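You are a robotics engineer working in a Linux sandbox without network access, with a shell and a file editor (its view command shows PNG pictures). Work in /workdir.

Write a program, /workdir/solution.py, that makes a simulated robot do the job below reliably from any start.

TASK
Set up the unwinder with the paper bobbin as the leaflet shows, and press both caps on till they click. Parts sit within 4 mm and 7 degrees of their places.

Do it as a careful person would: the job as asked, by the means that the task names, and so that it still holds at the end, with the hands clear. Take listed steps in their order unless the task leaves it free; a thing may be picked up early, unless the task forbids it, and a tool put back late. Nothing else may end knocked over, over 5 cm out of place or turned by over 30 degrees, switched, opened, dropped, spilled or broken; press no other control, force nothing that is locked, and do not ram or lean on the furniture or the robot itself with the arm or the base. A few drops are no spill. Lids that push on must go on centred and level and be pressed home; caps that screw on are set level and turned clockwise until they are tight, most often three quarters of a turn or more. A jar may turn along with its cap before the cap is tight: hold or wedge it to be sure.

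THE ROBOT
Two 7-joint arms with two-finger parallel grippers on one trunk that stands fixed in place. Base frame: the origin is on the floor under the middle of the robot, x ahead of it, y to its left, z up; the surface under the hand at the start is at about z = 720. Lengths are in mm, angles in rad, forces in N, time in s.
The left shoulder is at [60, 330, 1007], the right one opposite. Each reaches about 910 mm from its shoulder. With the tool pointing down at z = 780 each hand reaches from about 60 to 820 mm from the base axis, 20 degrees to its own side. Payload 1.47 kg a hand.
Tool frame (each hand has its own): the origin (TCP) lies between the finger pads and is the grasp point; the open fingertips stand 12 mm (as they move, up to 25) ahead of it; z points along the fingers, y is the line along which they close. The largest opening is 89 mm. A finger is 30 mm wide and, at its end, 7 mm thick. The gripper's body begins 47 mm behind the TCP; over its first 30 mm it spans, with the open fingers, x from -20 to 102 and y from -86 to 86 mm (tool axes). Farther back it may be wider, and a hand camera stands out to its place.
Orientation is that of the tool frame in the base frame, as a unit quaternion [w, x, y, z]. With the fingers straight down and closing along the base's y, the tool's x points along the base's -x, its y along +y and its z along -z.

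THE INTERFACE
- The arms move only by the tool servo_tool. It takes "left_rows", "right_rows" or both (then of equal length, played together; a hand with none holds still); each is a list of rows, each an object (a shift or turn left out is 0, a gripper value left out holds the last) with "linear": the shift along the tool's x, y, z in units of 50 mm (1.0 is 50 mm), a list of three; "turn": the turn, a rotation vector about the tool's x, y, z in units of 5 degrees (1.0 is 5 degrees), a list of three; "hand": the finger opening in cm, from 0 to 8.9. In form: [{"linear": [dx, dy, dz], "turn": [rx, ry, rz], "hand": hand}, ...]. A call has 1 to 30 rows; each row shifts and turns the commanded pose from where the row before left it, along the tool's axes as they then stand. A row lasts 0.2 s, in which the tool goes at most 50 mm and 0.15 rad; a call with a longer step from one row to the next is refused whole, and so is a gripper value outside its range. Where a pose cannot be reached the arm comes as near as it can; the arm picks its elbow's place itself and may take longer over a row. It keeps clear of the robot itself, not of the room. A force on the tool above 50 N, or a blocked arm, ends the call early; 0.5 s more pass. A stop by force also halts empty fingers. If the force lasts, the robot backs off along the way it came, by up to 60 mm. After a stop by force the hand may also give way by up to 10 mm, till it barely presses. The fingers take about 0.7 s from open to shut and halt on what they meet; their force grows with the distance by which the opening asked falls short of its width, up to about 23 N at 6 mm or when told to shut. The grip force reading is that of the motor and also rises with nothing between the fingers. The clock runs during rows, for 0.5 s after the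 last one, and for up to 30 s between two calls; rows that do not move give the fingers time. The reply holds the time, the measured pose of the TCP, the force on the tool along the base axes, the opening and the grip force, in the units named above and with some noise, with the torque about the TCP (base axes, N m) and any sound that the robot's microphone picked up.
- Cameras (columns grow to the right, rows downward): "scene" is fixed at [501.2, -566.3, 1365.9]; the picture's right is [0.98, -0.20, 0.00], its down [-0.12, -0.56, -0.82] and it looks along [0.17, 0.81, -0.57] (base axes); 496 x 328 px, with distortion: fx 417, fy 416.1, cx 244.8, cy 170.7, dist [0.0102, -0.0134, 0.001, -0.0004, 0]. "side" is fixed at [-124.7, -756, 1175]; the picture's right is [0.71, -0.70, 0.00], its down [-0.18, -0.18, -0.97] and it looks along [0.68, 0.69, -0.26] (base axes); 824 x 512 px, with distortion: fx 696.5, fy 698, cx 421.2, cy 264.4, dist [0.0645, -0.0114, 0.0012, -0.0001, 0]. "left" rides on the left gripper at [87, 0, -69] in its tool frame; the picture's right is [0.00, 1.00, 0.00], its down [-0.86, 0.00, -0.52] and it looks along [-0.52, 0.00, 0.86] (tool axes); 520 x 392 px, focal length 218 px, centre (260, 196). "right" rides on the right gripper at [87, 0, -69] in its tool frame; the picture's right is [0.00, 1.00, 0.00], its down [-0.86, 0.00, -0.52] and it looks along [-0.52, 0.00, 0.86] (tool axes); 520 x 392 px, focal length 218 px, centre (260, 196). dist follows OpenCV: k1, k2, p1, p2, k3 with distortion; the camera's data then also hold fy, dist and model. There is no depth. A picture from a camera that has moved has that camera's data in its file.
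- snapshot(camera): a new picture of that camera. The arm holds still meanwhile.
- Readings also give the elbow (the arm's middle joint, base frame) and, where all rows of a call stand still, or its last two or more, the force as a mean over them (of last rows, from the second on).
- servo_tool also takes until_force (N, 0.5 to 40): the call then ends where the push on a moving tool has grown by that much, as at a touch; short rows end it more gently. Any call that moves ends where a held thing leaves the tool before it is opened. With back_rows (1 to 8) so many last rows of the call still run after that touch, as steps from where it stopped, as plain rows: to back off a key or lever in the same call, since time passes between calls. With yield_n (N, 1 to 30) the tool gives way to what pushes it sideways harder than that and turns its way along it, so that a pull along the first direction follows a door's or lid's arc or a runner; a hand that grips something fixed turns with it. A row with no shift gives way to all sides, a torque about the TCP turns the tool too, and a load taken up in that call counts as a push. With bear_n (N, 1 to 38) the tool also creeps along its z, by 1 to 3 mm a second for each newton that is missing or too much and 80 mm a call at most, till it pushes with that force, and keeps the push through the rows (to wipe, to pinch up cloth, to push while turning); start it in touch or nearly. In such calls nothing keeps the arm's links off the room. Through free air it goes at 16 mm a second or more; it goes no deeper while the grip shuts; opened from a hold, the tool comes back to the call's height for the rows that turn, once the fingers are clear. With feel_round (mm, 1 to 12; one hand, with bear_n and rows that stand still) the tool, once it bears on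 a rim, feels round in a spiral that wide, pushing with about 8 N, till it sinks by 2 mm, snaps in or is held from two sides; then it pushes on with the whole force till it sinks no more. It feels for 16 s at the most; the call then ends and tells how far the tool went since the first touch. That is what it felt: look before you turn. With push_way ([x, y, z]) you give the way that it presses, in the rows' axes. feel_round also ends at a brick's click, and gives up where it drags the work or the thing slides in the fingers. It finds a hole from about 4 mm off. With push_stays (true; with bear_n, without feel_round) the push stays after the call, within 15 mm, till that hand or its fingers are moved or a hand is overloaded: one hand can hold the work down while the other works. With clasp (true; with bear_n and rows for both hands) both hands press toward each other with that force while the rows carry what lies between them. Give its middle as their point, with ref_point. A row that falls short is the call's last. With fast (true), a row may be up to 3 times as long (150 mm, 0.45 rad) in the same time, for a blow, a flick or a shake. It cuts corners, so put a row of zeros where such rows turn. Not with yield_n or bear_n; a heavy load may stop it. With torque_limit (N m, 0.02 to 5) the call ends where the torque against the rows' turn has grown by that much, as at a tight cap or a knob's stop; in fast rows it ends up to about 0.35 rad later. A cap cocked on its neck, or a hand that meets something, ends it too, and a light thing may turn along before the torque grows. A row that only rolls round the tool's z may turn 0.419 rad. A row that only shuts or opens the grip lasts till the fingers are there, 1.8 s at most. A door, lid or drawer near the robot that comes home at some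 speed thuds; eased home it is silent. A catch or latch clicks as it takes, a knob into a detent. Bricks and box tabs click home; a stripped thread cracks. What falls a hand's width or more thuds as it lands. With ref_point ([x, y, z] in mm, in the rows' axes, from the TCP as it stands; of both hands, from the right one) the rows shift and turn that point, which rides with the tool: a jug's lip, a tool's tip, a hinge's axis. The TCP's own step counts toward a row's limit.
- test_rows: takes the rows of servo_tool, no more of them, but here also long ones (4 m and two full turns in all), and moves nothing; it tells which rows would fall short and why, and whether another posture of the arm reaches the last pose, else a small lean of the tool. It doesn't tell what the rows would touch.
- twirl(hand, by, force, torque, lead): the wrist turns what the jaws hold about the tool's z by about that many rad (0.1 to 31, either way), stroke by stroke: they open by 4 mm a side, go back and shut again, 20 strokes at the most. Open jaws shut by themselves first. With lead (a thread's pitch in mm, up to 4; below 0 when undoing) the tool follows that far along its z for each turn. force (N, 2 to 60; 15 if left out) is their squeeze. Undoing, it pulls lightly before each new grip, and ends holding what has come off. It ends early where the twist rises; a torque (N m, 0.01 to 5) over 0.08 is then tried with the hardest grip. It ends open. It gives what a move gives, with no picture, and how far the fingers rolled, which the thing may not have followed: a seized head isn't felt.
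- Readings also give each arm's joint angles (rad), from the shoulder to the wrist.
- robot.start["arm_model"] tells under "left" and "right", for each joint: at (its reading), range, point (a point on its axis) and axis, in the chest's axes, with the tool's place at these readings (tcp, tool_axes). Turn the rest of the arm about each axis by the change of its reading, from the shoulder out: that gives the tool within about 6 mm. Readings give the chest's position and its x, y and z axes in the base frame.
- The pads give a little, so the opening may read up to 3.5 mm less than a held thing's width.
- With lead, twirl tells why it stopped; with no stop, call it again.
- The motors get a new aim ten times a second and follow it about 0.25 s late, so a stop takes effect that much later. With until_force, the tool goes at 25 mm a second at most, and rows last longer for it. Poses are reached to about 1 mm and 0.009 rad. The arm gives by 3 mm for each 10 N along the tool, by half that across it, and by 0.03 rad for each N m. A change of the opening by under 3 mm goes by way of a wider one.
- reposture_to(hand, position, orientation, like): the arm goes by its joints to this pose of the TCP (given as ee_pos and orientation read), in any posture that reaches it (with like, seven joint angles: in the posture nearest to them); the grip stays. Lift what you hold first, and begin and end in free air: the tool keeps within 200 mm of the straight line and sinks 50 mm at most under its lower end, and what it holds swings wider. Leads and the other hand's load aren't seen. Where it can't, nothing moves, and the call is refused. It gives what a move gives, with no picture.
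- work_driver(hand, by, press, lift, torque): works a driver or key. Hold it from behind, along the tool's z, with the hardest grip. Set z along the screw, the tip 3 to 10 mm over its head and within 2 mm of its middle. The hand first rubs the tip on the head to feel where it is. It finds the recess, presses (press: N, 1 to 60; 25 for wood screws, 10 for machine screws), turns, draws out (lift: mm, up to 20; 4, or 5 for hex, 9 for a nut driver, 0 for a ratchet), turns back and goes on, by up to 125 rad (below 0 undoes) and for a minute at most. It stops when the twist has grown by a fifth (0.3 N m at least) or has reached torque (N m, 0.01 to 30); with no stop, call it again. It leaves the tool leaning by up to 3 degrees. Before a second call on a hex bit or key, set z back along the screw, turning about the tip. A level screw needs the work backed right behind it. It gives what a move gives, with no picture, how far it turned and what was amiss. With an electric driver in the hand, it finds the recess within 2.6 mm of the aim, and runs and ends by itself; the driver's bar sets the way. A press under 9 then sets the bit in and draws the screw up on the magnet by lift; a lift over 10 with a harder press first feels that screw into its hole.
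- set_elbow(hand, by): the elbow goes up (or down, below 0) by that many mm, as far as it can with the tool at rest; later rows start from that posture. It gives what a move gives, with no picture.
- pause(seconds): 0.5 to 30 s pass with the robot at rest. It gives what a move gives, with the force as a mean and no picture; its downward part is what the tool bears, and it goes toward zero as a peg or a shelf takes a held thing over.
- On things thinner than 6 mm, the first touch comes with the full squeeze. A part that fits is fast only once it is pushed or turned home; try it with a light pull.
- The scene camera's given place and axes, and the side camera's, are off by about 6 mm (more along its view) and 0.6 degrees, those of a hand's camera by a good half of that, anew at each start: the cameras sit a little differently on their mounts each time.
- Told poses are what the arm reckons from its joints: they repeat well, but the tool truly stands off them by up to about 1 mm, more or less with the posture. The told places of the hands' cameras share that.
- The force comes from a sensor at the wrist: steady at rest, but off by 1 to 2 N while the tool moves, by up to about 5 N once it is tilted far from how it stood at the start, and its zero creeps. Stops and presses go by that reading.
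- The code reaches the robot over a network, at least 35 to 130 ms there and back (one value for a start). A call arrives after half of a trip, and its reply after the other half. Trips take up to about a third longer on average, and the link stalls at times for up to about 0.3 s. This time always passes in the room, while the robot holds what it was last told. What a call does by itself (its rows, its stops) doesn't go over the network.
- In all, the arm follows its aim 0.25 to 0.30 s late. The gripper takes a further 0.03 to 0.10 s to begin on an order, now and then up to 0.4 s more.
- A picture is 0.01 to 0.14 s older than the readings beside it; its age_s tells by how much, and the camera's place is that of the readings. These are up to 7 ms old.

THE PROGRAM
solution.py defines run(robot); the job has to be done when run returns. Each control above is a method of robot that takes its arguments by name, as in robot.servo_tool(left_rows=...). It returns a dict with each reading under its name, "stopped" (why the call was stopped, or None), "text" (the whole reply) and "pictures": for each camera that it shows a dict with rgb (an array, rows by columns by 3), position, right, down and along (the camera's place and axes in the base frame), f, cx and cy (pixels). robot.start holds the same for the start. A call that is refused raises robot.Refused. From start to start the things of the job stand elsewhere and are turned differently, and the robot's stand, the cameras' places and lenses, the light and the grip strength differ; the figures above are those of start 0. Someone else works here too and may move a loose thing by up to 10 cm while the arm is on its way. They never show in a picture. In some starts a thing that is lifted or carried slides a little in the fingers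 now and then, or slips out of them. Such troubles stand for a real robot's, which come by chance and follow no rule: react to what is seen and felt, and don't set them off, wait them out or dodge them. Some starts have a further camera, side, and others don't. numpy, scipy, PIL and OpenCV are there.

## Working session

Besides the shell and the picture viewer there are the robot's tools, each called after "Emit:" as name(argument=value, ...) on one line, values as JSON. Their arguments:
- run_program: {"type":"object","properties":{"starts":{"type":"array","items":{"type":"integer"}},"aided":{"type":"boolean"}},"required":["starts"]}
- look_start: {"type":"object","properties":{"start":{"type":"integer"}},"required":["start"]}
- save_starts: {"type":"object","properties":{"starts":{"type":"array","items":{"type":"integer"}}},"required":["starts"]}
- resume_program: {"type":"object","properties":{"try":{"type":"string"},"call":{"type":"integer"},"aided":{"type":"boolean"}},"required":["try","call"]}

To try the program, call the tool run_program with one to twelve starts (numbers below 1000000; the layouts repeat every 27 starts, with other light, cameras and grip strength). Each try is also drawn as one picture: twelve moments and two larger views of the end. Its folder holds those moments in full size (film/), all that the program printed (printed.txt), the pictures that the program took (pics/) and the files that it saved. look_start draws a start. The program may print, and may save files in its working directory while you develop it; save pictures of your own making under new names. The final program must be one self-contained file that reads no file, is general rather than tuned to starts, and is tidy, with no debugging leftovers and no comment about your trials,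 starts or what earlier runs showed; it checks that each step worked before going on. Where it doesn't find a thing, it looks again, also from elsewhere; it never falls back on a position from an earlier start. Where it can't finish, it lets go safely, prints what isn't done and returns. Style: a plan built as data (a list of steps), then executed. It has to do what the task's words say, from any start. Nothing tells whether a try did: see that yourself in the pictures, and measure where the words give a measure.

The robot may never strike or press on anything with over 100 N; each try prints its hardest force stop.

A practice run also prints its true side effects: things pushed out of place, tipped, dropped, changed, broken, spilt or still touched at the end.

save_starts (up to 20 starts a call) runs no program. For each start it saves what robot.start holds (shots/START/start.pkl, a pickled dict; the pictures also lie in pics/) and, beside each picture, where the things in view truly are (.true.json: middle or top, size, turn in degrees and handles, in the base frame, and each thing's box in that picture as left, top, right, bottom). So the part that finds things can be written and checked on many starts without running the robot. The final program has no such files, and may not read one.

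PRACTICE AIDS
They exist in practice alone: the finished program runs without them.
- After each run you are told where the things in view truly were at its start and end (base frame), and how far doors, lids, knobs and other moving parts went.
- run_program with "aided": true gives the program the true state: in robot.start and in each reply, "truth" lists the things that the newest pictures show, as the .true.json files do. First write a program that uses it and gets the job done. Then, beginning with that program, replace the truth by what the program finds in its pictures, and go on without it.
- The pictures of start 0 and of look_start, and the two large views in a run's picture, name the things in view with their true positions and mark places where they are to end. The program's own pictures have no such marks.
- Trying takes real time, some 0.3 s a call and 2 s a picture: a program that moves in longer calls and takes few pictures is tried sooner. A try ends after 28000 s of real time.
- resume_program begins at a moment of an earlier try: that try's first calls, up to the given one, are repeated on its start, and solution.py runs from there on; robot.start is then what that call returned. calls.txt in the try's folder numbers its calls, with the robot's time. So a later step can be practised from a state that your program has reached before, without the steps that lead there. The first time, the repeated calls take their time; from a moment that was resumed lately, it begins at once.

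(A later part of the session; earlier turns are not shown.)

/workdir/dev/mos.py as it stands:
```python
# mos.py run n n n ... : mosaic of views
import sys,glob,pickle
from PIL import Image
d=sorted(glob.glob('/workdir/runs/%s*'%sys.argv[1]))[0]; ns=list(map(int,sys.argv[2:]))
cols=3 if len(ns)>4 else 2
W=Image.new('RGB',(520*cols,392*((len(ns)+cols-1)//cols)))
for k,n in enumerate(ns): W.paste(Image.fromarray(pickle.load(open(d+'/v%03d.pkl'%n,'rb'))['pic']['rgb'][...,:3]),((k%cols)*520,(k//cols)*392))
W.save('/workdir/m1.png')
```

```bash
cd /workdir; cat src/e_plan.py
```

```text
# ---------------------------------------------------------------- grips
# A grip is given in the part's frame, with the tool coming from +z.

SIDEWAYS = turn(z=-90) @ DOWN
ALL_ROUND = tuple(range(0, 360, 20))


@dataclass(frozen=True, eq=False)
class Grip:
    pose: np.ndarray
    width: float
    tilts: tuple = (0,)     # the turns about the part's axis with which it may be picked, the best first
    slack: float = 12.0     # the fingers come that much wider
    floor: float = 4.0      # and keep that far above what the part lies on
    pitch: float = 0.0      # a part that is put down is let go at that pitch
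    skew: tuple = (0, 0, 0)     # the turn that the fingers give the part as they shut
    shut: float = 0.0       # the opening that they are told to take

    @property
    def on_faces(self):
        return abs(self.pose[1, 1]) > 0.9

    @property
    def back_off(self):
        """How far the opened fingers go back along the part's axis before they are drawn away."""
        return 0.0 if self.on_faces else 12.0

    @property
    def for_flat(self):
        """Whether it is meant for a part that lies on its +y face."""
        return self.tilts is ALL_ROUND


def corner(y, z, lean, width):
    """The tool's pose astride the y axis, leaning along it, with the fingertips' leading corners at (y, z)."""
    return shift(0, y, z) @ turn(x=lean) @ SIDEWAYS @ shift(16, 0, -fingertip(width))


def by_faces(part, clear):
    """The fingers on a part's two faces, their tips that far from its axis."""
    tilts = (25, 35, 15, 45, 5, 55, -5, -15, -25, -35)
    return Grip(shift(z=clear + fingertip(part.length)) @ DOWN, part.length, tilts, slack=20)


def by_rim(part, inset):
    """The fingers across a part's diameter, that far back from the face that goes on first."""
    grips = []
    for lean, tilt in sorted(product((0, 5, 10, 15, 20, 25), (0, 8, 15, 25)), key=lambda pair: pair[0] + 1.5 * pair[1]):
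        dip = 32 * math.sin(math.radians(lean))
        depth = min(13.0, part.radius - 5 - dip - (part.radius + 13) * math.sin(math.radians(tilt)))
        if depth + dip * min(part.length / 64, 0.5) >= 2.5:
            pose = corner(part.length / 2 - inset, -depth, lean, 2 * part.radius)
            grips.append(Grip(pose, 2 * part.radius, tuple(dict.fromkeys((tilt, -tilt)))))
    return grips + from_flat(part, inset)


def from_flat(part, inset, leans=(45, 55, 35), pitch=0):
    """The fingers across the diameter of a part that lies on its face, their corners that far above the table."""
    return [Grip(corner(part.length / 2 - inset, 0, lean, 2 * part.radius), 2 * part.radius, ALL_ROUND, floor=0.5, pitch=pitch)
            for lean in leans]


def by_wall(part, lean, side, pitch):
    """One finger on the rim of a wide part that lies on its face, and the other with its corner in the bore.

    The squeeze is light, since a hard one would wedge the corner out.
    """
    half = 0.27 * part.bore
    inner, slope = math.sqrt(part.bore ** 2 / 4 - half ** 2), math.radians(2 * lean)
    width = part.radius - inner
    pose = corner(half * math.sin(slope) - part.length / 2, -half * math.cos(slope), lean, width)
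    return Grip(shift(x=side * (inner + width / 2 + 1)) @ pose, width, ALL_ROUND, slack=0.45 * part.bore, floor=1.0,
                pitch=pitch, shut=width - 2.8)


def astride(part, width, pose, depth, tilt, skew, floor):
    """The grip with the fingertips that far past a pose, or as far as the floor allows. None if it has no hold."""
    turned, pose = turn(*skew) @ turn(y=-tilt), pose @ shift(z=depth - fingertip(width))
    up = (turned @ pose)[2, :3] * (1, 0, 1)
    for slack in np.arange(8, min(45, OPEN - width), 4):
        x, _, z = up / (up @ up) * max(0, floor - part.radius - lowest(turned @ pose, width + slack))
        if abs(x) > 13 or depth + z < 2.5:
            return None
        if gap(fingers(width + slack) + PALM, turned @ pose @ shift(x, 0, z), [(part.solid, np.eye(4))]) > 3.5:
            return Grip(pose @ shift(x, 0, z), width, (tilt,), slack, 2.0, skew=skew)
    return None


@lru_cache
def for_moving(part):
    """Grips from all sides that serve to move a part that stands on its rim, the plainest first."""
    wide, options = part.radius > 40, []
    for floor, shallow, skew, slope in product((2.5,) if wide else (2.5, 10.5), (0, 1), (0, -15, 15, -30, 30),
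                                               (-20, 0, 15, 30, 42, 52, 60, 67)):
        depth, effort = 6 if shallow else 12, 40 * shallow + abs(skew) + abs(slope - 10) / 2 + 3 * floor
        on_faces = shift(z=part.radius - 18 + 6 * shallow if wide else 0.55 * part.radius * shallow) @ DOWN
        on_rim = shift(y=shallow * (part.length / 2 - 3)) @ turn(x=-slope) @ SIDEWAYS
        options += [(effort + abs(cant), astride(part, part.length, on_faces, depth, slope, (cant, 0, skew), floor))
                    for cant in (0, -18, 18)]
        options += [(effort + abs(tilt), astride(part, 2 * part.radius, on_rim, depth, tilt, (0, 0, skew), floor))
                    for tilt in (0, -15, 15, -30, 30)]
    return [grip for _, grip in sorted(options, key=lambda entry: entry[0]) if grip is not None]


def for_raising(part):
    """Grips that serve to turn a part that lies on its face on to its rim, and others that only move it."""
    if part.radius > 40:
        return [by_wall(part, lean, side, pitch) for lean, pitch in ((45, 0), (35, 0), (60, -90)) for side in (1, -1)]
    grips = []
    for lean, pitch in ((55, 20), (45, 15)) if part.length > part.radius else ():
        back, down = 32 * math.cos(math.radians(lean)), 32 * math.sin(math.radians(lean))
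        z = down - part.radius + (2.5 - (1 + back) * math.sin(math.radians(pitch))) / math.cos(math.radians(pitch))
        pose = corner(part.length / 2 - 1, z, lean, 2 * part.radius)
        grips.append(Grip(pose, 2 * part.radius, ALL_ROUND, floor=-1.0, pitch=-pitch))
    return grips + from_flat(part, 2.0, (75, 60, 45, 33, 23), -90)


# ---------------------------------------------------------------- the plan

@dataclass(frozen=True, eq=False)
class Step:
    """Puts a part on a shaft. seat is the y, in the stand's frame, where its leading face belongs."""
    part: Part
    shaft: Shaft
    seat: float
    grips: list
    side: str               # the arm of choice, and the side of the stand where the part waits
    short: float = 0.0      # fingers on its faces must stop that far before the seat
    regrip: Grip = None     # they go on from there with this grip; without one they push it home

    def place(self, face):
        """The part's pose in the stand's frame with its leading face at that y."""
        return shift(self.shaft.x, face - self.part.length / 2, self.shaft.z)

    @property
    def ledges(self):
        """The y of each edge that the held part has to get over."""
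        if self.part is BOBBIN:
            return [self.seat - HUB.length]
        return [y for y in (self.shaft.tip, self.shaft.step) if y < self.seat - self.short - 4]


PLAN = [
    Step(DISC, AXLE, 0.0, [by_faces(DISC, 9.0), *from_flat(DISC, 1.5)], "left", 16.0, by_faces(DISC, 15.5)),
    Step(FLANGE, AXLE, -9.0, [by_faces(FLANGE, 28.0)], "left"),
    Step(HUB, AXLE, -18.0, by_rim(HUB, 8.0), "right"),
    Step(BOBBIN, AXLE, -18.0, [by_faces(BOBBIN, 23.0)], "right", 17.0),
    Step(FLANGE, AXLE, -63.0, [by_faces(FLANGE, 28.0)], "left", 13.0),
    Step(AXLE_CAP, AXLE, -74.2, by_rim(AXLE_CAP, 3.0), "right"),
    Step(ROLLER, PIN, -9.4, by_rim(ROLLER, 15.0), "left"),
    Step(PIN_CAP, PIN, -72.2, by_rim(PIN_CAP, 2.0), "right"),
]
BEFORE_TIP = 7.0
HOVER = 70.0
RETREAT = 60.0
MARGINS = (3.0, -3.0)   # the room that the hand needs at a pick: as a rule, and where it has to feel its way in
VANTAGES = ((0, 31), (35, 31), (0, 62), (-35, 31), (55, 31), (0, 0), (35, 55), (-35, 55), (35, 5), (-35, 5),
            (-55, 31), (55, 55), (68, 31), (55, 5))     # slants and tilts of the tool for a close look


# ---------------------------------------------------------------- finding a way

@dataclass(eq=False)
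class Loose:
    """A part that is not yet put on. Unless it is known, the pose is only where it last was."""
    part: Part
    pose: np.ndarray
    known: bool = True

    @property
    def flat(self):
        return abs(self.pose[2, 1]) > 0.7

    @property
    def ends(self):
        """Its pose with either face leading: first a cap's open face, else the one that looks most toward +y."""
        ends = [standing(*place_of(self.pose @ turn(z=half))) for half in (0, 180)]
        return ends if self.part.cap else sorted(ends, key=lambda pose: -pose[1, 1])

    @property
    def bottom(self):
        return carry(self.pose, self.part.solid.points)[:, 2].min()

    @property
    def aloft(self):
        return self.bottom > TRAY + 15


@dataclass
class Way:
    """How one arm picks a part and where it takes it: on to its shaft, or to a spot on the table."""
    arm: Arm
    thing: Loose
    place: np.ndarray           # the part's pose, turned as the grip needs it
    grip: Grip
    out: np.ndarray = None      # the shift that takes it out from under whatever is above it
    roll: float = 0.0           # its turn about the shaft
    spot: np.ndarray = None     # the part's pose where it is let go on the table, turned as the grip needs it
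    rest: np.ndarray = None     # and the thing's pose once it has come to rest there

    @property
    def tool(self):
        return self.place @ self.grip.pose

    @property
    def opening(self):
        return self.grip.width + self.grip.slack


def choose(options):
    """Of (play, option) pairs, the first with full play, else the one with the most."""
    best = (0.0, None)
    for entry in options:
        best = max(best, entry, key=lambda entry: entry[0])
        if best[0] >= 1:
            break
    return best if best[0] > 0.2 else (0.0, None)


class Bench:
    """What is known to stand on the bench, and the planning round it."""

    def __init__(self, stand, wall):
        self.stand, self.wall = stand, wall
        self.mounted = []       # the steps that are done
        self.loose = []
        self.failed = []        # the ways that ended in trouble
        self.margin = MARGINS[0]

    def fixed(self):
        return ([(solid, self.stand) for solid in STAND]
                + [(step.part.solid, self.stand @ step.place(step.seat)) for step in self.mounted])

    def lying(self, *but):
        return [(thing.part.solid, thing.pose) for thing in self.loose if thing.known and thing not in but]

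    def obstacles(self, *but):
        return self.fixed() + self.lying(*but)

    def is_vacant(self, part, pose):
        """Whether a part could be there, rather than it being something that is known already."""
        return all(solid.distance(carry(inverse(place) @ pose, part.filling)).min() > -2 for solid, place in self.obstacles())

    def in_sight(self, part, pose, eye):
        points = carry(pose, part.filling)
        hidden = [solid.hides(carry(inverse(place), eye), carry(inverse(place), points), 0)
                  for solid, place in self.obstacles() if apart(place, pose) > 8]
        return np.any(hidden, axis=0).mean() < 0.4

    def is_open(self, arm, tool, obstacles, opening=OPEN):
        """Whether the empty hand can come down to a pose with room to spare."""
        return (lowest(tool, opening) > TABLE + 50 and arm.linkage.play(tool) > 0.5
                and all(self.room(shift(z=z) @ tool, opening, obstacles) > 20 for z in (0, 50, 100)))

    def vantages(self, arm, part, pose):
        """Tool poses from which a part can be seen, each from another side and as near as there is room for."""
        obstacles = self.obstacles() + [(part.solid, pose)]
        for slant, tilt in VANTAGES:
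            tools = (looking(pose[:3, 3], distance + part.radius, turn(x=slant) @ facing(tilt)) for distance in (200, 250, 310))
            yield from islice((tool for tool in tools if self.in_sight(part, pose, (tool @ MOUNT)[:3, 3])
                               and self.is_open(arm, tool, obstacles)), 1)

    def is_across(self, arm, tool):
        """Whether a pose is so far over that the other arm may be in the way."""
        return tool[1, 3] < -80 if arm.side == "left" else tool[1, 3] > self.stand[1, 3] + 80

    def room(self, tool, opening, obstacles):
        """How far the hand keeps from the obstacles and from the wall."""
        solids = fingers(opening) + BODY
        reach = max(carry(tool, hand_points(opening))[:, 1].max(), carry(tool, (0, 0, -250))[1] + 80)
        return min(gap(solids, tool, obstacles), self.wall - 15 - reach)

    def pick_play(self, way):
        """The arm's play at a pick, up to 1; 0 if the hand has no room there."""
        tool, obstacles = way.tool, self.obstacles(way.thing)
        hover = tool @ shift(z=-HOVER)
        floor = min(TRAY, way.thing.bottom) + way.grip.floor
        if not (handy(tool) and way.arm.linkage.spans(tool) and lowest(tool, way.opening) > floor):
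            return 0.0
        poses = [tool, tool @ shift(z=-35), *(shift(z=z) @ hover for z in (0, 40, 80))]
        if any(self.room(pose, way.opening, obstacles) < (self.margin if k < 2 else 3) for k, pose in enumerate(poses)):
            return 0.0
        play = way.arm.linkage.play(tool, hover)
        way.out = self.way_out(way) if play > 0 else None
        if way.out is None:
            return 0.0
        failed = [other.tool for other in self.failed if other.arm is way.arm and apart(other.place, way.place) < 10]
        doubts = (self.is_across(way.arm, tool) + max(0, len(failed) - 1)
                  + sum(np.linalg.norm(turn_between(tool, other)) < 4 for other in failed))
        return play * 0.75 ** doubts

    def picks(self, arm, thing, grip, ends):
        """The best way to pick a part with a grip, with its play."""
        ways = [Way(arm, thing, end @ turn(*grip.skew) @ turn(y=-tilt), grip) for end in ends for tilt in grip.tilts
                if (end[2, 1] < -0.7 if grip.for_flat else not thing.flat)]
        ways.sort(key=lambda way: abs(bearing(way.tool)[2]) if grip.for_flat else 0)
        return choose((self.pick_play(way), way) for way in ways)

    def put_play(self, way, step, obstacles):
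        """The arm's play along the shaft; 0 if the hand or the part has no room there."""
        grip, short = (step.regrip, 0) if step.regrip and way.grip.on_faces else (way.grip, step.short * way.grip.on_faces)
        first, last = (self.stand @ step.place(face) @ turn(y=-way.roll) for face in (step.shaft.tip - BEFORE_TIP, step.seat - short))
        start, end = first @ way.grip.pose, last @ grip.pose
        out = last @ shift(y=-grip.back_off) @ grip.pose
        away = out @ shift(z=-RETREAT)
        tools = [start, *between(start, last @ way.grip.pose, 40)[:-1], end, *between(out, away, 12),
                 *between(away, shift(z=90) @ away, 30)]
        if (gap([step.part.solid], first, obstacles) < 5 or lowest(start, grip.width + 6) < TABLE + 25
                or any(self.room(tool, grip.width + 6, obstacles) < 5 for tool in tools)
                or any(self.room(tool, grip.width + (2.5 if grip.on_faces else 6), self.fixed()) < 1 for tool in tools)):
            return 0.0
        return way.arm.linkage.play(start, end)

    def direct(self, arms, step, thing):
        """A way to take a part straight to its shaft, or None."""
        def options():
            ends = thing.ends[:1] if step.part.cap else thing.ends
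            for end, arm, grip in product(ends, sorted(arms, key=lambda arm: arm.side != step.side), step.grips):
                play, way = self.picks(arm, thing, grip, [end])
                if way is not None:
                    puts = [replace(way, roll=roll) for roll in (25, 35, 15, 45, 55, 65, 75)]
                    later, way = choose((self.put_play(put, step, self.lying(thing)), put) for put in puts)
                    yield min(play, later), way

        return choose(options())[1]

    def would_serve(self, arms, step, thing, moved, pose):
        """Whether a thing would have a direct way if it, or another one, were moved to a pose."""
        before, moved.pose = moved.pose, pose
        way = self.direct(arms, step, thing)
        moved.pose = before
        return way is not None

    def picks_to_move(self, arms, thing):
        grips = for_raising(thing.part) if thing.flat else for_moving(thing.part)
        picks = []
        for grip, arm in product(grips, arms):
            picks.append(self.picks(arm, thing, grip, thing.ends))
            if sum(play for play, _ in picks) > 10:
                break
        return [way for _, way in sorted(picks, key=lambda entry: -entry[0])[:8] if way is not None]

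    def puts(self, way, spots):
        """The ways to go on from a pick to one of the spots (x, y)."""
        part, obstacles, pitch = way.thing.part, self.obstacles(way.thing), way.grip.pitch
        rolls = (25, 0) if way.grip.on_faces and part.radius > 40 else dict.fromkeys((0, way.grip.tilts[0]))
        back = turn(z=180 if way.place[:3, 1] @ way.thing.pose[:3, 1] < 0 else 0)
        for (x, y), yaw, roll in product(spots, (0, 180, -30, 150, 30, 210, -60, 120, 60, 240, -90, 90), rolls):
            spot = standing(x, y, TABLE + part.height(pitch), yaw, pitch) @ turn(y=-roll)
            tool = spot @ way.grip.pose
            if (handy(tool) and not self.is_across(way.arm, tool)
                    and lowest(tool, way.opening) > TABLE + 1 and gap([part.solid], spot, obstacles) > 20
                    and all(self.room(pose, way.opening, obstacles) > 20 for pose in (tool, tool @ shift(z=-70)))
                    and way.arm.linkage.play(tool, shift(z=80) @ tool) > 0.6):
                yield replace(way, spot=spot, rest=resting(part, spot @ back, TABLE))

    def aside(self, picks, spots, serves):
        """A way to put a part down at one of the spots such that serves(its pose there) holds, or None."""
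        return next((way for pick in picks for way in islice(self.puts(pick, spots), 0, 30, 3) if serves(way.rest)), None)

    def way_out(self, way):
        """The shift, if any is needed, after which a picked part can be lifted straight up. None if there is none."""
        tool, held, obstacles = way.tool, inverse(way.grip.pose), self.obstacles(way.thing)
        solids = [way.thing.part.solid]
        least = min(2.0, gap(solids, way.place, obstacles) - 2)
        headings = (-tool[:3, 2] * (1, 1, 0.3), np.array([0, -1, 0.1]), np.array([-1, 0, 0.1]))
        for distance, heading in [(0, headings[0]), *product((30, 60, 90), headings)]:
            out = shift(*heading * distance / np.linalg.norm(heading))
            poses = between(tool, out @ tool, 15) + between(out @ tool, shift(z=120) @ out @ tool, 20)
            if all(gap(solids, pose @ held, obstacles) > least
                   and self.room(pose, way.grip.width, obstacles) > self.margin - 1 for pose in poses):
                return out
        return None

    def route(self, arm, part, held, start, goal):
        """The corners of the lowest way between two tool poses on which the hand and its part keep clear."""
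        obstacles = self.obstacles()

        def at(tool, underside):
            bottom = min(carry(tool @ held, part.solid.points)[:, 2].min(), lowest(tool, arm.width))
            return arm.overhead(tool, tool[2, 3] + underside - bottom)

        def clear(tool):
            margin = min(15, 3 + min(apart(tool, start), apart(tool, goal)) / 4)
            return min(gap([part.solid], tool @ held, obstacles), self.room(tool, arm.width, obstacles)) > margin

        for underside in np.arange(TRAY + 45, TRAY + 200, 12):
            corners = [at(tool, underside) for tool in (start, halfway(start, goal), goal)]
            if all(clear(tool) for a, b in zip(corners, corners[1:]) for tool in between(a, b, 20)):
                break
        return corners
```

```bash
cd /workdir; cat src/d_arm.py; cat dev/dbg.py; cat dev/lg; cat dev/ed.py
```

```text
# ---------------------------------------------------------------- the arms

DOWN = turn(x=180)


def facing(tilt, yaw=0.0):
    """The tool's turn with the camera on the far side and the fingers tilted away from the robot."""
    return turn(z=yaw) @ turn(y=-tilt) @ DOWN


def looking(target, distance, tool_turn):
    """The tool's pose with which the camera looks at a point from that far."""
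    return shift(*np.subtract(target, carry(tool_turn @ MOUNT, (0, 0, distance)))) @ tool_turn


def bearing(tool):
    """The tool's turn as a tilt away from straight down (about x and y) and a twist of the wrist."""
    axis = np.cross((0, 0, -1), tool[:3, 2])
    tilt = axis * math.degrees(math.atan2(np.linalg.norm(axis), -tool[2, 2])) / max(np.linalg.norm(axis), 1e-9)
    return np.r_[tilt[:2], place_of(turn(*-tilt) @ tool @ DOWN)[3]]


def handy(tool):
    """Whether the fingers point downward and the wrist is well short of the end of its twist."""
    return tool[2, 2] < -0.33 and abs(bearing(tool)[2]) < 140


def halfway(a, b):
    """The pose between two tool poses, on the side on which the wrist can twist from one to the other."""
    x, y, twist = (bearing(a) + bearing(b)) / 2
    return shift(*(a + b)[:3, 3] / 2) @ turn(x, y) @ turn(z=twist) @ DOWN


def raised(pose, z):
    return shift(z=max(0.0, z - pose[2, 3])) @ pose


class Linkage:
    """An arm's joints, as the robot describes them."""

    def __init__(self, start, side):
        model = start["arm_model"][side]
        chest, tool = shift(*start["chest position"]), shift(*model["tcp"])
        chest[:3, :3] = Rotation.from_matrix(np.transpose(start["chest axes"])).as_matrix()
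        tool[:3, :3] = Rotation.from_matrix(np.transpose(model["tool_axes"])).as_matrix()
        self.at, self.limits, self.tool = np.array(model["at"]), np.array(model["range"]), chest @ tool
        self.points = carry(chest, model["point"])
        self.axes = np.array(model["axis"]) @ chest[:3, :3].T
        self.wall = math.inf        # the y of a wall on its left

    def forward(self, joints):
        """The tool's pose, how it changes with each joint, and where the joints are."""
        pose, points, axes = np.eye(4), [], []
        for point, axis, angle in zip(self.points, self.axes, np.degrees(joints - self.at)):
            points.append(carry(pose, point))
            axes.append(pose[:3, :3] @ axis)
            pose = pose @ shift(*point) @ turn(*axis * angle) @ shift(*-point)
        tool = pose @ self.tool
        return tool, np.c_[np.cross(axes, tool[:3, 3] - points) / 300, axes].T, np.array(points)

    def spans(self, pose):
        """Whether the arm is long enough for a pose."""
        x, y, z = carry(inverse(self.tool), self.points[5])
        length = sum(math.dist(self.points[3], self.points[k]) for k in (1, 5)) + math.hypot(x, y)
        return math.dist(carry(pose, (0, 0, z)), self.points[1]) < length

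    def solve(self, pose):
        """Joint angles for a pose, with the elbow up, and the arm's play there: 0 if it is out of reach."""
        x, y, _ = pose[:3, 3] - self.points[0]
        joints = np.array([math.atan2(y, x) * self.axes[0, 2], 0.6, 0, 1.4, 0, 1.0, 0])
        low, high = self.limits.T
        for count in range(60):
            tool, slopes, points = self.forward(joints)
            miss = np.r_[(pose - tool)[:3, 3] / 300, tool[:3, :3] @ np.radians(turn_between(tool, pose))]
            undo = slopes.T @ np.linalg.inv(slopes @ slopes.T + (1e-4 + 0.02 * miss @ miss) * np.eye(6))
            twist = joints * (0, 0, 0.5, 0, 0.25, 0, 0.1) * (count < 40)
            change = undo @ miss - (np.eye(7) - undo @ slopes) @ twist
            joints = np.clip(joints + change / max(1, np.abs(change).max() / 0.4), low, high)
            if np.abs(change).max() < 1e-3:
                break
        if np.linalg.norm(miss) > 0.005:
            return joints, 0.0
        stretch = np.linalg.svd(slopes, compute_uv=False)[-1]
        # Short of the table the wall is not seen, and a sill or a frame may stand out of it.
        room = self.wall - np.where(points[:, 0] > 450, 85, 165) - points[:, 1]
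        return joints, float(min(stretch / 0.2, (joints - low).min() / 0.4, (high - joints).min() / 0.4, room.min() / 20))

    def play(self, *poses):
        """The least play at some poses, up to 1."""
        least = 1.0
        for pose in poses:
            least = min(least, self.solve(pose)[1]) if least > 0 else 0.0
        return least


class Arm:
    """One arm with its gripper and camera. aim is the pose that it was last told to take."""

    def __init__(self, robot, side):
        self.robot, self.side = robot, side
        self.linkage = Linkage(robot.start, side)
        self.mount, self.table_colour = MOUNT, None
        self.stand = None       # the stand's pose as this arm finds it
        self.clicked = False
        self.read(robot.start)
        self.aim = self.pose

    def read(self, reply):
        w, x, y, z = reply[f"{self.side}_orientation"]
        self.pose = shift(*reply[f"{self.side}_ee_pos"])
        self.pose[:3, :3] = Rotation.from_quat([x, y, z, w]).as_matrix()
        self.force = np.array(reply[f"{self.side}_ft_force"])
        self.width = reply[f"{self.side}_gripper_width"]
        self.elbow = np.array(reply[f"{self.side}_elbow"])
        self.joints = np.array(reply[f"{self.side}_joint angles"])  #dbg
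        self.stopped = reply["stopped"]
        self.clicked |= any(line.startswith("heard") and ("snap" in line or "click" in line)
                            for line in reply["text"].splitlines())
        log_reply(self, reply)  #dbg

    def order(self, control, **arguments):
        try:
            self.read(control(**arguments))
        except self.robot.Refused as refusal:
            raise Refused(f"the {self.side} arm refused: {refusal}") from refusal

    def line(self, poses, step):
        """Poses at most a step apart on straight lines from the aim through the given ones."""
        return [pose for start, goal in zip([self.aim, *poses], poses) for pose in between(start, goal, step)]

    def play(self, path, opening=None, **options):
        """Takes one row to each pose. Tells whether the arm got through without a stop."""
        for first in range(0, len(path), 30):
            poses = [self.aim] + path[first:first + 30]
            rows = [{"linear": ((inverse(a) @ b)[:3, 3] / 50).tolist(), "turn": (turn_between(a, b) / 5).tolist()}
                    for a, b in zip(poses, poses[1:])]
            if opening is not None and first == 0:
                rows[0]["hand"] = min(opening, OPEN) / 10
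            self.order(self.robot.servo_tool, **{f"{self.side}_rows": rows}, **options)
            self.aim = self.pose if self.stopped else poses[-1]
            if self.stopped:
                if "left the tool" in self.stopped:
                    self.rest()
                    self.aim = self.pose
                    raise Lost("it slipped out of the fingers")
                return False
        return True

    def move(self, *poses, step=35.0, opening=None):
        """Goes through free air on straight lines and comes to rest."""
        goal = poses[-1]
        if not self.play(self.line(poses, step) + [goal] * 2, opening):
            raise Trouble(f"the {self.side} arm was {self.stopped}")
        if apart(self.pose, goal) > 2.5: note('not arrived', self.pose[:3, 3] - goal[:3, 3], turn_between(self.pose, goal))  #dbg
        if apart(self.pose, goal) > 8 or np.linalg.norm(turn_between(self.pose, goal)) > 5:
            self.ease_off()
            self.aim = self.pose
            raise Trouble(f"the {self.side} arm did not get where it was sent")

    def ease_off(self):
        """Takes the aim back to where the hand is, so that it presses on nothing."""
        self.play(self.line([self.pose], 35) + [self.pose])

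    def overhead(self, pose, z):
        """The pose raised to that height, and drawn in toward the shoulder if it is out of reach there."""
        above = raised(pose, z)
        inward = np.r_[self.linkage.points[0, :2] - pose[:2, 3], 0]
        options = [shift(*inward * share) @ above for share in np.arange(0, 0.25, 0.025)]
        return next((option for option in options if self.linkage.play(option) > 0.5), above)

    def swing(self, pose):
        """Goes by the joints to a pose high in free air, and takes the elbow-up posture there."""
        x, y, z, w = Rotation.from_matrix(pose[:3, :3]).as_quat().tolist()
        try:
            self.order(self.robot.reposture_to, hand=self.side, position=pose[:3, 3].tolist(), orientation=[w, x, y, z],
                       like=self.linkage.solve(pose)[0].tolist())
        except Refused:
            note('refused')  #dbg
            self.move(pose)
        self.aim = self.pose if self.stopped else pose
        if self.stopped:
            raise Trouble(f"the {self.side} arm was {self.stopped}")

    def lift_elbow(self):
        """Brings the elbow back up if it has sunk toward the trunk."""
        if self.elbow[2] < self.linkage.points[0, 2] + 50:
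            with suppress(Refused):
                self.order(self.robot.set_elbow, hand=self.side, by=300)
            self.aim = self.pose

    def feel(self, pose, force, step=1.0):
        """Creeps toward a pose till it meets that force, and eases off. Gives how far short of the pose it ends.

        The arm is soft: to press with a force, it must aim about 1 mm past the touch for each N.
        """
        if self.play(self.line([pose], step) + [pose], until_force=force) and apart(self.pose, pose) > 2:
            self.ease_off()
        return apart(self.pose, pose)

    def along(self, distance):
        """The aim, moved along the shafts."""
        return shift(*self.stand[:3, 1] * distance) @ self.aim

    def push(self, distance, force, step):
        return self.feel(self.along(distance), force, step)

    def rest(self):
        self.play([self.aim] * 3)

    def grip(self, opening):
        self.play([self.aim], opening)

    def retreat(self, distance):
        self.move(self.aim @ shift(z=-distance), step=10)

    def look(self):
        picture = self.robot.snapshot(camera=self.side)
        log_view(self, picture)  #dbg
        view = View(picture["pictures"][self.side], self.pose, self.width, self.mount, self.table_colour)
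        self.table_colour = view.table_colour
        return view
import pickle, time
np.set_printoptions(precision=1, suppress=True, linewidth=200)
_LOG = {'n': 0, 'f': None, 't': 0, 'truth': None}
def note(*a):
    if _LOG['f'] is None: _LOG['f'] = open('log.txt', 'w')
    print('%6.1f' % _LOG['t'], *[round(float(x), 2) if isinstance(x, (float, np.floating)) else x for x in a], file=_LOG['f'], flush=True)
def log_reply(arm, reply):
    _LOG['t'] = reply['time_s']
    extra = [l for l in reply['text'].split('\n') if not l.startswith(('left', 'right', 'chest', 'time_s', 'stops so far', 'stopped', 'truth'))]
    note('   .', arm.side[0], arm.pose[:3, 3], 'F', arm.force, 'w', arm.width, 'j', arm.joints, ('FELT ' + reply['stopped'][-42:] if 'as was asked' in reply['stopped'] else reply['stopped']) if reply['stopped'] else '', ' | '.join(extra)[:200])
def log_view(arm, reply):
    _LOG['n'] += 1
    p = reply['pictures'][arm.side]
    _LOG['truth'] = reply.get('truth')
    pickle.dump({'pic': {k: p[k] for k in ('rgb', 'f', 'cx', 'cy')}, 'tool': arm.pose, 'width': arm.width, 'mount': arm.mount, 'stand': arm.stand,
                 'side': arm.side, 'truth': reply.get('truth'), 'tc': arm.table_colour}, open('v%03d.pkl' % _LOG['n'], 'wb'))
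    note('   view', _LOG['n'])
def true_place(part, near):
    t = _LOG['truth'] or []
    t = t['things'] if isinstance(t, dict) else t
    c = [np.array(x['centre']) for x in t if x['name'] == part.name]
    return min(c, key=lambda p: np.linalg.norm(p - near)) if c else np.full(3, np.nan)
def true_miss(part, pose):
    return carry(inverse(pose), true_place(part, pose[:3, 3]))
def true_tilt(part, pose):
    t = _LOG['truth'] or []
    t = t['things'] if isinstance(t, dict) else t
    c = [x for x in t if x['name'] == part.name]
    return min(c, key=lambda x: np.linalg.norm(np.array(x['centre']) - pose[:3, 3]))['tilt'] if c else None
ROLL = 0
DROP = {}   # step index -> chance of a forced drop (practice only)
def maybe_drop(job, way, corners, goal):
    import random
    arm = way.arm
    rng = _LOG.setdefault('rng', random.Random(int(abs(arm.robot.start['left_ee_pos'][0] * 1000)) + len(DROP)))
    k = len(job.bench.mounted)
    if way.spot is not None or k in _LOG.setdefault('dropped', []): return
    _LOG['dropped'].append(k)
    if rng.random() >= DROP.get(k, 0): return
    path = arm.line([*corners, goal], 25)[:27]
    n = rng.randrange(len(path))
    part = way.thing.part
    if rng.random() < 0.5:
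        arm.move(*corners, shift(z=min(15, corners[-1][2, 3] - goal[2, 3])) @ goal, step=25)
        path = [shift(rng.uniform(-12, 12), rng.uniform(-6, 0), 0) @ arm.aim] * 3; n = 0
    elif part.radius < 30 and rng.random() < ROLL:
        for _ in range(30):
            x, y, yaw = rng.uniform(-90, 90), rng.uniform(-170, -140), rng.uniform(-80, 80)
            at = arm.stand @ standing(x, y, part.radius + 16, yaw) @ turn(y=-way.roll * way.grip.on_faces)
            way_ = at[:3, 0] * (1, 1, 0); way_ = way_ / np.linalg.norm(way_) * np.sign(way_[1])
            tool = at @ inverse(job.held); end = shift(*way_ * 36) @ tool
            obs = job.bench.obstacles()
            if abs(yaw) > 40 and handy(tool) and arm.linkage.play(tool, end) > 0.4 and lowest(tool, 50) > TABLE + 8 and min(job.bench.room(p, way.grip.width + 10, obs) for p in (tool, end)) > 8:
                arm.move(*job.bench.route(arm, part, job.held, arm.aim, tool), tool, step=25)
                path = arm.line([end], 12); n = 0
                break
    poses = [arm.aim] + path[:n + 3]
    rows = [{"linear": ((inverse(a) @ b)[:3, 3] / 50).tolist(), "turn": (turn_between(a, b) / 5).tolist()} for a, b in zip(poses, poses[1:])]
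    rows[n]['hand'] = (way.grip.width + 10) / 10
    note('DROP', way.thing.part.name, n, len(path))
    arm.read(arm.robot.servo_tool(**{f"{arm.side}_rows": rows})); arm.aim = arm.pose
    raise Lost('dropped on purpose')
#!/bin/bash
# lg run [from to]: summary, or all lines in a time span
f=$(ls -d /workdir/runs/$1* | head -1)/log.txt
if [ -z "$2" ]; then grep -v '   view' $f | awk '!/^ *[0-9.]+    \. / || /sound|click|heard|passed its limit|left the tool|short/' | sed 's/ j \[[^]]*\]//; s/array//g' | cut -c1-${W:-200}
else awk -v a=$2 -v b=$3 '$1>=a && $1<=b' $f | sed 's/ j \[[^]]*\]//; s/array//g; s/stopped in row/row/; s/: the force on the tool changed by as much.*line, a/ FELT/' | cut -c1-${W:-170}; fi
import re
def sub(f, a, b, n=1):
    p='/workdir/src/'+f; s=open(p).read()
    assert s.count(a)>=1, (f, a)
    assert n==0 or s.count(a)==n, (f, s.count(a), a)
    open(p,'w').write(s.replace(a,b))
def redef(f, name, text):
    """replace a whole def/class (at any indent) by text"""
    p='/workdir/src/'+f; L=open(p).read().split('\n')
    idx=[i for i,l in enumerate(L) if re.match(r'\s*(def|class) %s\b'%name,l)]
    assert len(idx)==1,(name,idx)
    i=idx[0]; ind=len(L[i])-len(L[i].lstrip()); j=i+1
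    while j<len(L) and (not L[j].strip() or len(L[j])-len(L[j].lstrip())>ind): j+=1
    while not L[j-1].strip(): j-=1
    new=text.strip('\n').split('\n') if text.strip() else []
    if not new:
        while j<len(L) and not L[j].strip(): j+=1
    open(p,'w').write('\n'.join(L[:i]+new+L[j:]))

A,B,C,D,E,F='a_head.py','b_things.py','c_vision.py','d_arm.py','e_plan.py','f_job.py'
```

```bash
cd /workdir; ls runs | tail -30; dev/lg 026_start0 290 345 | cut -c1-220
```

```text
020_start207
020_start208
020_start209
020_start210
020_start211
021_start203
022_start5
022_start7
022_start8
022_start9
023_start5
023_start7
024_start120
024_start121
024_start122
024_start123
024_start124
024_start125
024_start126
024_start127
024_start128
024_start129
026_start0
026_start126
026_start128
026_start129
026_start130
026_start131
026_start132
026_start133
 290.7    . r [ 559.4 -163.3  980.5] F [ 0.8 -0.1 -0.5] w 88.8  
 293.1    . r [612.6 -98.4 979.3] F [ 1.2 -0.3 -0.4] w 88.8  
 295.2    . r [612.9 -98.9 830.3] F [ 0.7 -0.3 -0.2] w 88.8  
 295.2    view 39
 295.2 examine wooden hub 4 [ 659.4 -163.6  738.1   -0.2   -0. ] 0.87 true [-0.4 -0.4 -0.1] 90 
 304.3    . r [612.3 -98.5 979.7] F [ 0.8 -0.2 -0.3] w 88.8  
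 306.3    . r [ 400.  -329.7 1059.6] F [ 0.7 -0.6 -0.2] w 88.8  
 307.6    . r [ 400.1 -329.8 1059.8] F [ 0.6 -0.6 -0.3] w 88.8  
 310.2    . l [637.4  49.8 979.3] F [-0.3 -0.2 -0.5] w 88.8  
 312.2    . l [636.9  50.1 826.3] F [-0.3 -0.2 -0.3] w 59.5  
 312.2    view 40
 314.2    . l [650.1  90.2 798.7] F [-0.4  0.1 -0.4] w 59.5  
 314.2    view 41
 314.2 hover brake disc left [  7.6 -44.3   9.8] 55 [703.5  99.  724.5 -59.6  90. ] [ 0.1 -0.3  0.1] [-0. -0.  0.] 0.61 true [ 0.2 -0.5 -0.5] (0, 0, 0)
 316.1    . l [666.9  92.7 780.2] F [-0.5 -0.2 -0.2] w 59.5  
 319.7    . l [693.4  96.8 754.2] F [-0.4  0.1 -0.1] w 59.5 FELT e row's line, as far along as the tool got 
 321.7    . l [658.9  90.8 789.5] F [-0.1 -0.1 -0.6] w 59.5  
 321.7 TROUBLE the fingers met something on their way to it
 323.6    . l [631.1  87.1 817.3] F [ 0.   0.  -0.5] w 59.5  
 326.0    . l [630.7  86.8 979.2] F [-0.2 -0.2 -0.5] w 59.5  
 327.6    . l [665.5  30.6 979.7] F [-0.1 -0.3 -0.9] w 59.5  
 329.7    . l [665.9  30.4 821.8] F [-0.5 -0.2 -0.4] w 88.8  
 329.7    view 42
 331.9    . l [665.3  30.5 980.3] F [-0.2 -0.3 -0.7] w 88.8  
 334.4    . l [583.7  99.3 979.8] F [-0.4 -0.1 -0.4] w 88.8  
 336.2    . l [584.2  99.2 849.6] F [-0.3 -0.2 -0.2] w 88.8  
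 336.2    view 43
 338.2    . l [583.5  98.6 980.5] F [-0.3  0.  -0.4] w 88.8  
 340.1    . l [599.9  19.4 980. ] F [-0.2  0.  -0.5] w 88.8  
 342.1    . l [599.9  19.4 838.3] F [-0.5 -0.1 -0.3] w 88.8  
 342.1    view 44
 344.3    . l [599.7  19.3 980.2] F [-0.5 -0.3 -0.3] w 88.8  
```

```bash
cd /workdir; grep -n -A3 "hover brake" runs/026_start0/log.txt | sed 's/ j \[[^]]*\]//' | cut -c1-260; python3 dev/mos.py 026_start0 40 41; ls runs/026_start0 | head -30
```

```text
52:  60.4 hover brake disc left [-12.1 -21.9 -29.1] 25 [685.4 424.  751.7 -29.    0. ] [0.8 0.  0. ] [0.  0.  0.1] 0.59 true [0.5 0.3 0.3] (0, 0, 0)
53-  62.4    . l [656.4 440.7 823.1] F [-0.1  0.1 -0.1] w 28.8  
54-  66.2    . l [672.9 430.9 782.5] F [-0.1  0.1 -0.1] w 28.8  
55-  67.5    . l [672.8 430.9 782.5] F [-0.1  0.1  0.2] w 28.8  
--
208: 314.2 hover brake disc left [  7.6 -44.3   9.8] 55 [703.5  99.  724.5 -59.6  90. ] [ 0.1 -0.3  0.1] [-0. -0.  0.] 0.61 true [ 0.2 -0.5 -0.5] (0, 0, 0)
209- 316.1    . l [666.9  92.7 780.2] F [-0.5 -0.2 -0.2] w 59.5  
210- 319.7    . l [693.4  96.8 754.2] F [-0.4  0.1 -0.1] w 59.5 FELT e row's line, as far along as the tool got 
211- 321.7    . l [658.9  90.8 789.5] F [-0.1 -0.1 -0.6] w 59.5  
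--
237: 371.0 hover brake disc left [  2.  -45.    2.6] 55 [703.5  99.1 724.5 -80.   90. ] [ 0.2 -0.1 -0. ] [ 0. -0. -0.] 0.53 true [ 0.3 -0.5 -0.4] (0, 0, 0)
238- 372.8    . l [666.1  97.5 781.2] F [-0.5 -0.1 -0.2] w 59.5  
239- 376.6    . l [693.4  98.7 754. ] F [-0.4 -0.2  0. ] w 59.5 FELT e row's line, as far along as the tool got 
240- 378.7    . l [658.5  97.3 788.9] F [-0.4 -0.1 -0.5] w 59.5  
--
272: 435.3 hover brake disc right [ 50.1 -27.2  61.5] 0.0 [704.3  99.6 724.5  -9.   90. ] [0.8 0.2 0. ] [-0.  0. -0.] 0.54 true [-0.2 -0.5  0.6] (0, 0, 0)
273- 437.0    . r [681.4  56.2 772.3] F [ 0.6 -0.2 -0.5] w 59.5  
274- 439.8    . r [693.2  73.5 759.4] F [-0.1 -3.7  0.5] w 59.5 FELT e row's line, as far along as the tool got 
275- 441.8    . r [673.1  36.9 786.1] F [ 0.7 -0.2 -0.5] w 59.5  
--
309: 503.3 hover brake disc right [ 49.1 -28.9  59.5] 0.0 [704.2  99.4 724.5 -20.5  90. ] [ 0.9  0.2 -0.1] [0. 0. 0.] 0.62 true [ 0.4 -0.5 -0.2] (0, 0, 0)
310- 505.1    . r [679.2  58.3 772.4] F [ 0.8 -0.1 -0.3] w 59.5  
311- 507.7    . r [689.9  70.9 761.5] F [ 2.5 -1.9  0.2] w 59.2 FELT e row's line, as far along as the tool got 
312- 509.9    . r [667.   36.2 788.3] F [ 0.7  0.  -0.4] w 59.5  
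--
353: 578.1 hover brake disc right [45.   0.2 90.3] 0.0 [ 703.9  100.1  724.5 -172.4   90. ] [ 0.4  0.5 -0. ] [ 0. -0. -0.] 0.72 true [-0.1 -0.5 -1.1] (0, 0, 0)
354- 579.8    . r [704.2  63.3 781.4] F [ 0.5 -0.3 -0.2] w 59.5  
355- 583.6    . r [704.1  95.2 749.7] F [ 0.8 -0.4 -0.5] w 59.5  
356- 584.9    . r [704.1  95.1 749.9] F [ 0.6 -0.3 -0.5] w 59.5  
--
394: 648.5 hover brake disc right [ -5.6 -44.7  -7.1] 25 [ 770.7 -123.4  724.5  120.9   90. ] [ 0.4 -0.2 -0. ] [-0. -0.  0.] 0.58 true [-0.  -0.5 -0.9] (0, 0, 0)
395- 650.2    . r [ 733.6 -119.2  780.8] F [ 1.   0.3 -0.7] w 60.0  
396- 654.1    . r [ 764.9 -121.8  753.8] F [ 1.1  0.1 -0.4] w 60.0 FELT e row's line, as far along as the tool got 
397- 656.4    . r [ 729.1 -118.   788.1] F [ 1.1  0.4 -1. ] w 60.0  
--
423: 700.8 hover brake disc right [  6.4 -44.5   8.2] 25 [ 770.4 -123.3  724.5 -116.    90. ] [ 0.1  0.1 -0.2] [-0. -0.  0.] 0.74 true [ 0.6 -0.5  0.6] (0, 0, 0)
424- 702.6    . r [ 733.9 -128.8  780.2] F [ 0.8  0.4 -0.8] w 60.0  
425- 706.5    . r [ 765.5 -124.4  753.9] F [ 0.3 -0.2  0. ] w 60.0 FELT e row's line, as far along as the tool got 
426- 708.8    . r [ 729.7 -129.1  788.6] F [ 0.7  0.4 -0.8] w 60.0  
--
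454: 759.0 hover brake disc left [-25.9 -36.8 -35.2] 55 [ 769.7 -123.5  724.5  -99.9   90. ] [-0.6 -0.3 -0.2] [-0.  0. -0.] 0.53 true [-0.1 -0.5 -0.6] (0, 0, 0)
455- 760.8    . l [ 739.5 -102.7  781.5] F [-0.5 -0.3 -0.1] w 59.5  
456- 764.6    . l [ 765.8 -120.8  749.6] F [-0.4 -0.6 -0.1] w 59.5  
457- 765.9    . l [ 765.8 -120.7  749.6] F [-0.5 -0.6  0. ] w 59.5  
calls.txt
film
film.png
log.txt
pics
printed.txt
solution.py
v001.pkl
v002.pkl
v003.pkl
v004.pkl
v005.pkl
v006.pkl
v007.pkl
v008.pkl
v009.pkl
v010.pkl
v011.pkl
v012.pkl
v013.pkl
v014.pkl
v015.pkl
v016.pkl
v017.pkl
v018.pkl
v019.pkl
v020.pkl
v021.pkl
v022.pkl
v023.pkl
```

```bash
cd /workdir; grep -n "^ *31[5-9]\|^ *32[0-2]" runs/026_start0/log.txt | cut -c1-420; grep -n -B1 -A1 "319\.\|583\.6" runs/026_start0/calls.txt | cut -c1-400; cat runs/026_start0/printed.txt | head -30
```

```text
209: 316.1    . l [666.9  92.7 780.2] F [-0.5 -0.2 -0.2] w 59.5 j [ 0.7  0.7 -0.3  1.8 -1.5  0.2  2.1]  
210: 319.7    . l [693.4  96.8 754.2] F [-0.4  0.1 -0.1] w 59.5 j [ 0.7  0.8 -0.3  1.7 -1.5  0.2  2.1] FELT e row's line, as far along as the tool got 
211: 321.7    . l [658.9  90.8 789.5] F [-0.1 -0.1 -0.6] w 59.5 j [ 0.7  0.7 -0.3  1.9 -1.5  0.3  2.1]  
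212: 321.7 TROUBLE the fingers met something on their way to it
170-170 316.1 s servo_tool
171:171 319.7 s servo_tool
172-172 321.7 s servo_tool
--
296-296 579.8 s servo_tool
297:297 583.6 s servo_tool
298-298 584.9 s servo_tool
--
683-683 1318.5 s reposture_to
684:684 1319.8 s servo_tool
685-685 1322.3 s reposture_to
brake disc: dropped on purpose
brake disc: the fingers met something on their way to it
brake disc: the fingers met something on their way to it
brake disc: the fingers met something on their way to it
brake disc: the fingers met something on their way to it
brake disc: the fingers met something on their way to it
brake disc: the fingers met something on their way to it
side flange: dropped on purpose
paper bobbin: dropped on purpose
axle cap: dropped on purpose
```

View /workdir/m1.png

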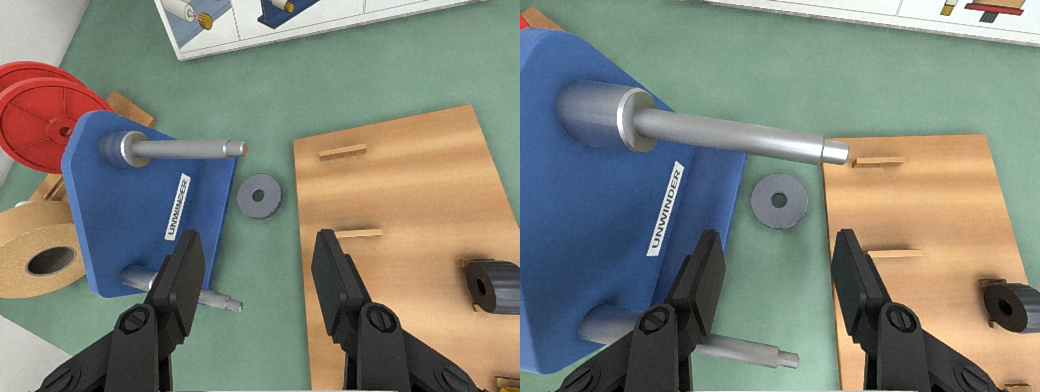

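```bash
cd /workdir; awk '$1>=575 && $1<=770' runs/026_start0/log.txt | grep -v "    \. " | cut -c1-200; python3 dev/mos.py 026_start0 $(awk '$1>=640 && $1<=649 && $2=="view"{print $3}' runs/026_start0/log.txt)
```

```text
 576.1    view 68
 578.1    view 69
 578.1 hover brake disc right [45.   0.2 90.3] 0.0 [ 703.9  100.1  724.5 -172.4   90. ] [ 0.4  0.5 -0. ] [ 0. -0. -0.] 0.72 true [-0.1 -0.5 -1.1] (0, 0, 0)
 586.5 gripped 48.0 47.8 [ 0.2  0.2 -0.3]
 592.2 route 0.0 52.8
 595.6    view 70
 595.6 in hand [-0.1  0.   0.5] [-4.6  0.  -0.3] 0.73 true [-0.5 -0.3  0.8]
 601.0 down [0.2 0.  0.1] [ 1.  -0.1  0.4]
 613.7    view 71
 619.8    view 72
 626.0    view 73
 633.2    view 74
 633.2 examine brake disc 4 [ 770.3 -123.2  724.6   82.9   90. ] 0.69 true [-0.4 -0.6 -0.7] 0 
 646.5    view 75
 648.5    view 76
 648.5 hover brake disc right [ -5.6 -44.7  -7.1] 25 [ 770.7 -123.4  724.5  120.9   90. ] [ 0.4 -0.2 -0. ] [-0. -0.  0.] 0.58 true [-0.  -0.5 -0.9] (0, 0, 0)
 656.4 TROUBLE the fingers met something on their way to it
 664.6    view 77
 670.8    view 78
 677.2    view 79
 684.2    view 80
 684.2 examine brake disc 4 [ 770.3 -123.4  724.7  178.2   90. ] 0.7 true [ 0.5 -0.7  0.4] 0 
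 698.8    view 81
 700.8    view 82
 700.8 hover brake disc right [  6.4 -44.5   8.2] 25 [ 770.4 -123.3  724.5 -116.    90. ] [ 0.1  0.1 -0.2] [-0. -0.  0.] 0.74 true [ 0.6 -0.5  0.6] (0, 0, 0)
 708.8 TROUBLE the fingers met something on their way to it
 716.9    view 83
 723.0    view 84
 729.3    view 85
 736.4    view 86
 736.4 examine brake disc 4 [ 770.3 -123.2  724.7  -65.2   90. ] 0.72 true [ 0.7 -0.7 -0.6] 0 
 757.0    view 87
 759.0    view 88
 759.0 hover brake disc left [-25.9 -36.8 -35.2] 55 [ 769.7 -123.5  724.5  -99.9   90. ] [-0.6 -0.3 -0.2] [-0.  0. -0.] 0.53 true [-0.1 -0.5 -0.6] (0, 0, 0)
 767.7 gripped 47.5 47.8 [ 0.5 -0.  -0.3]
```

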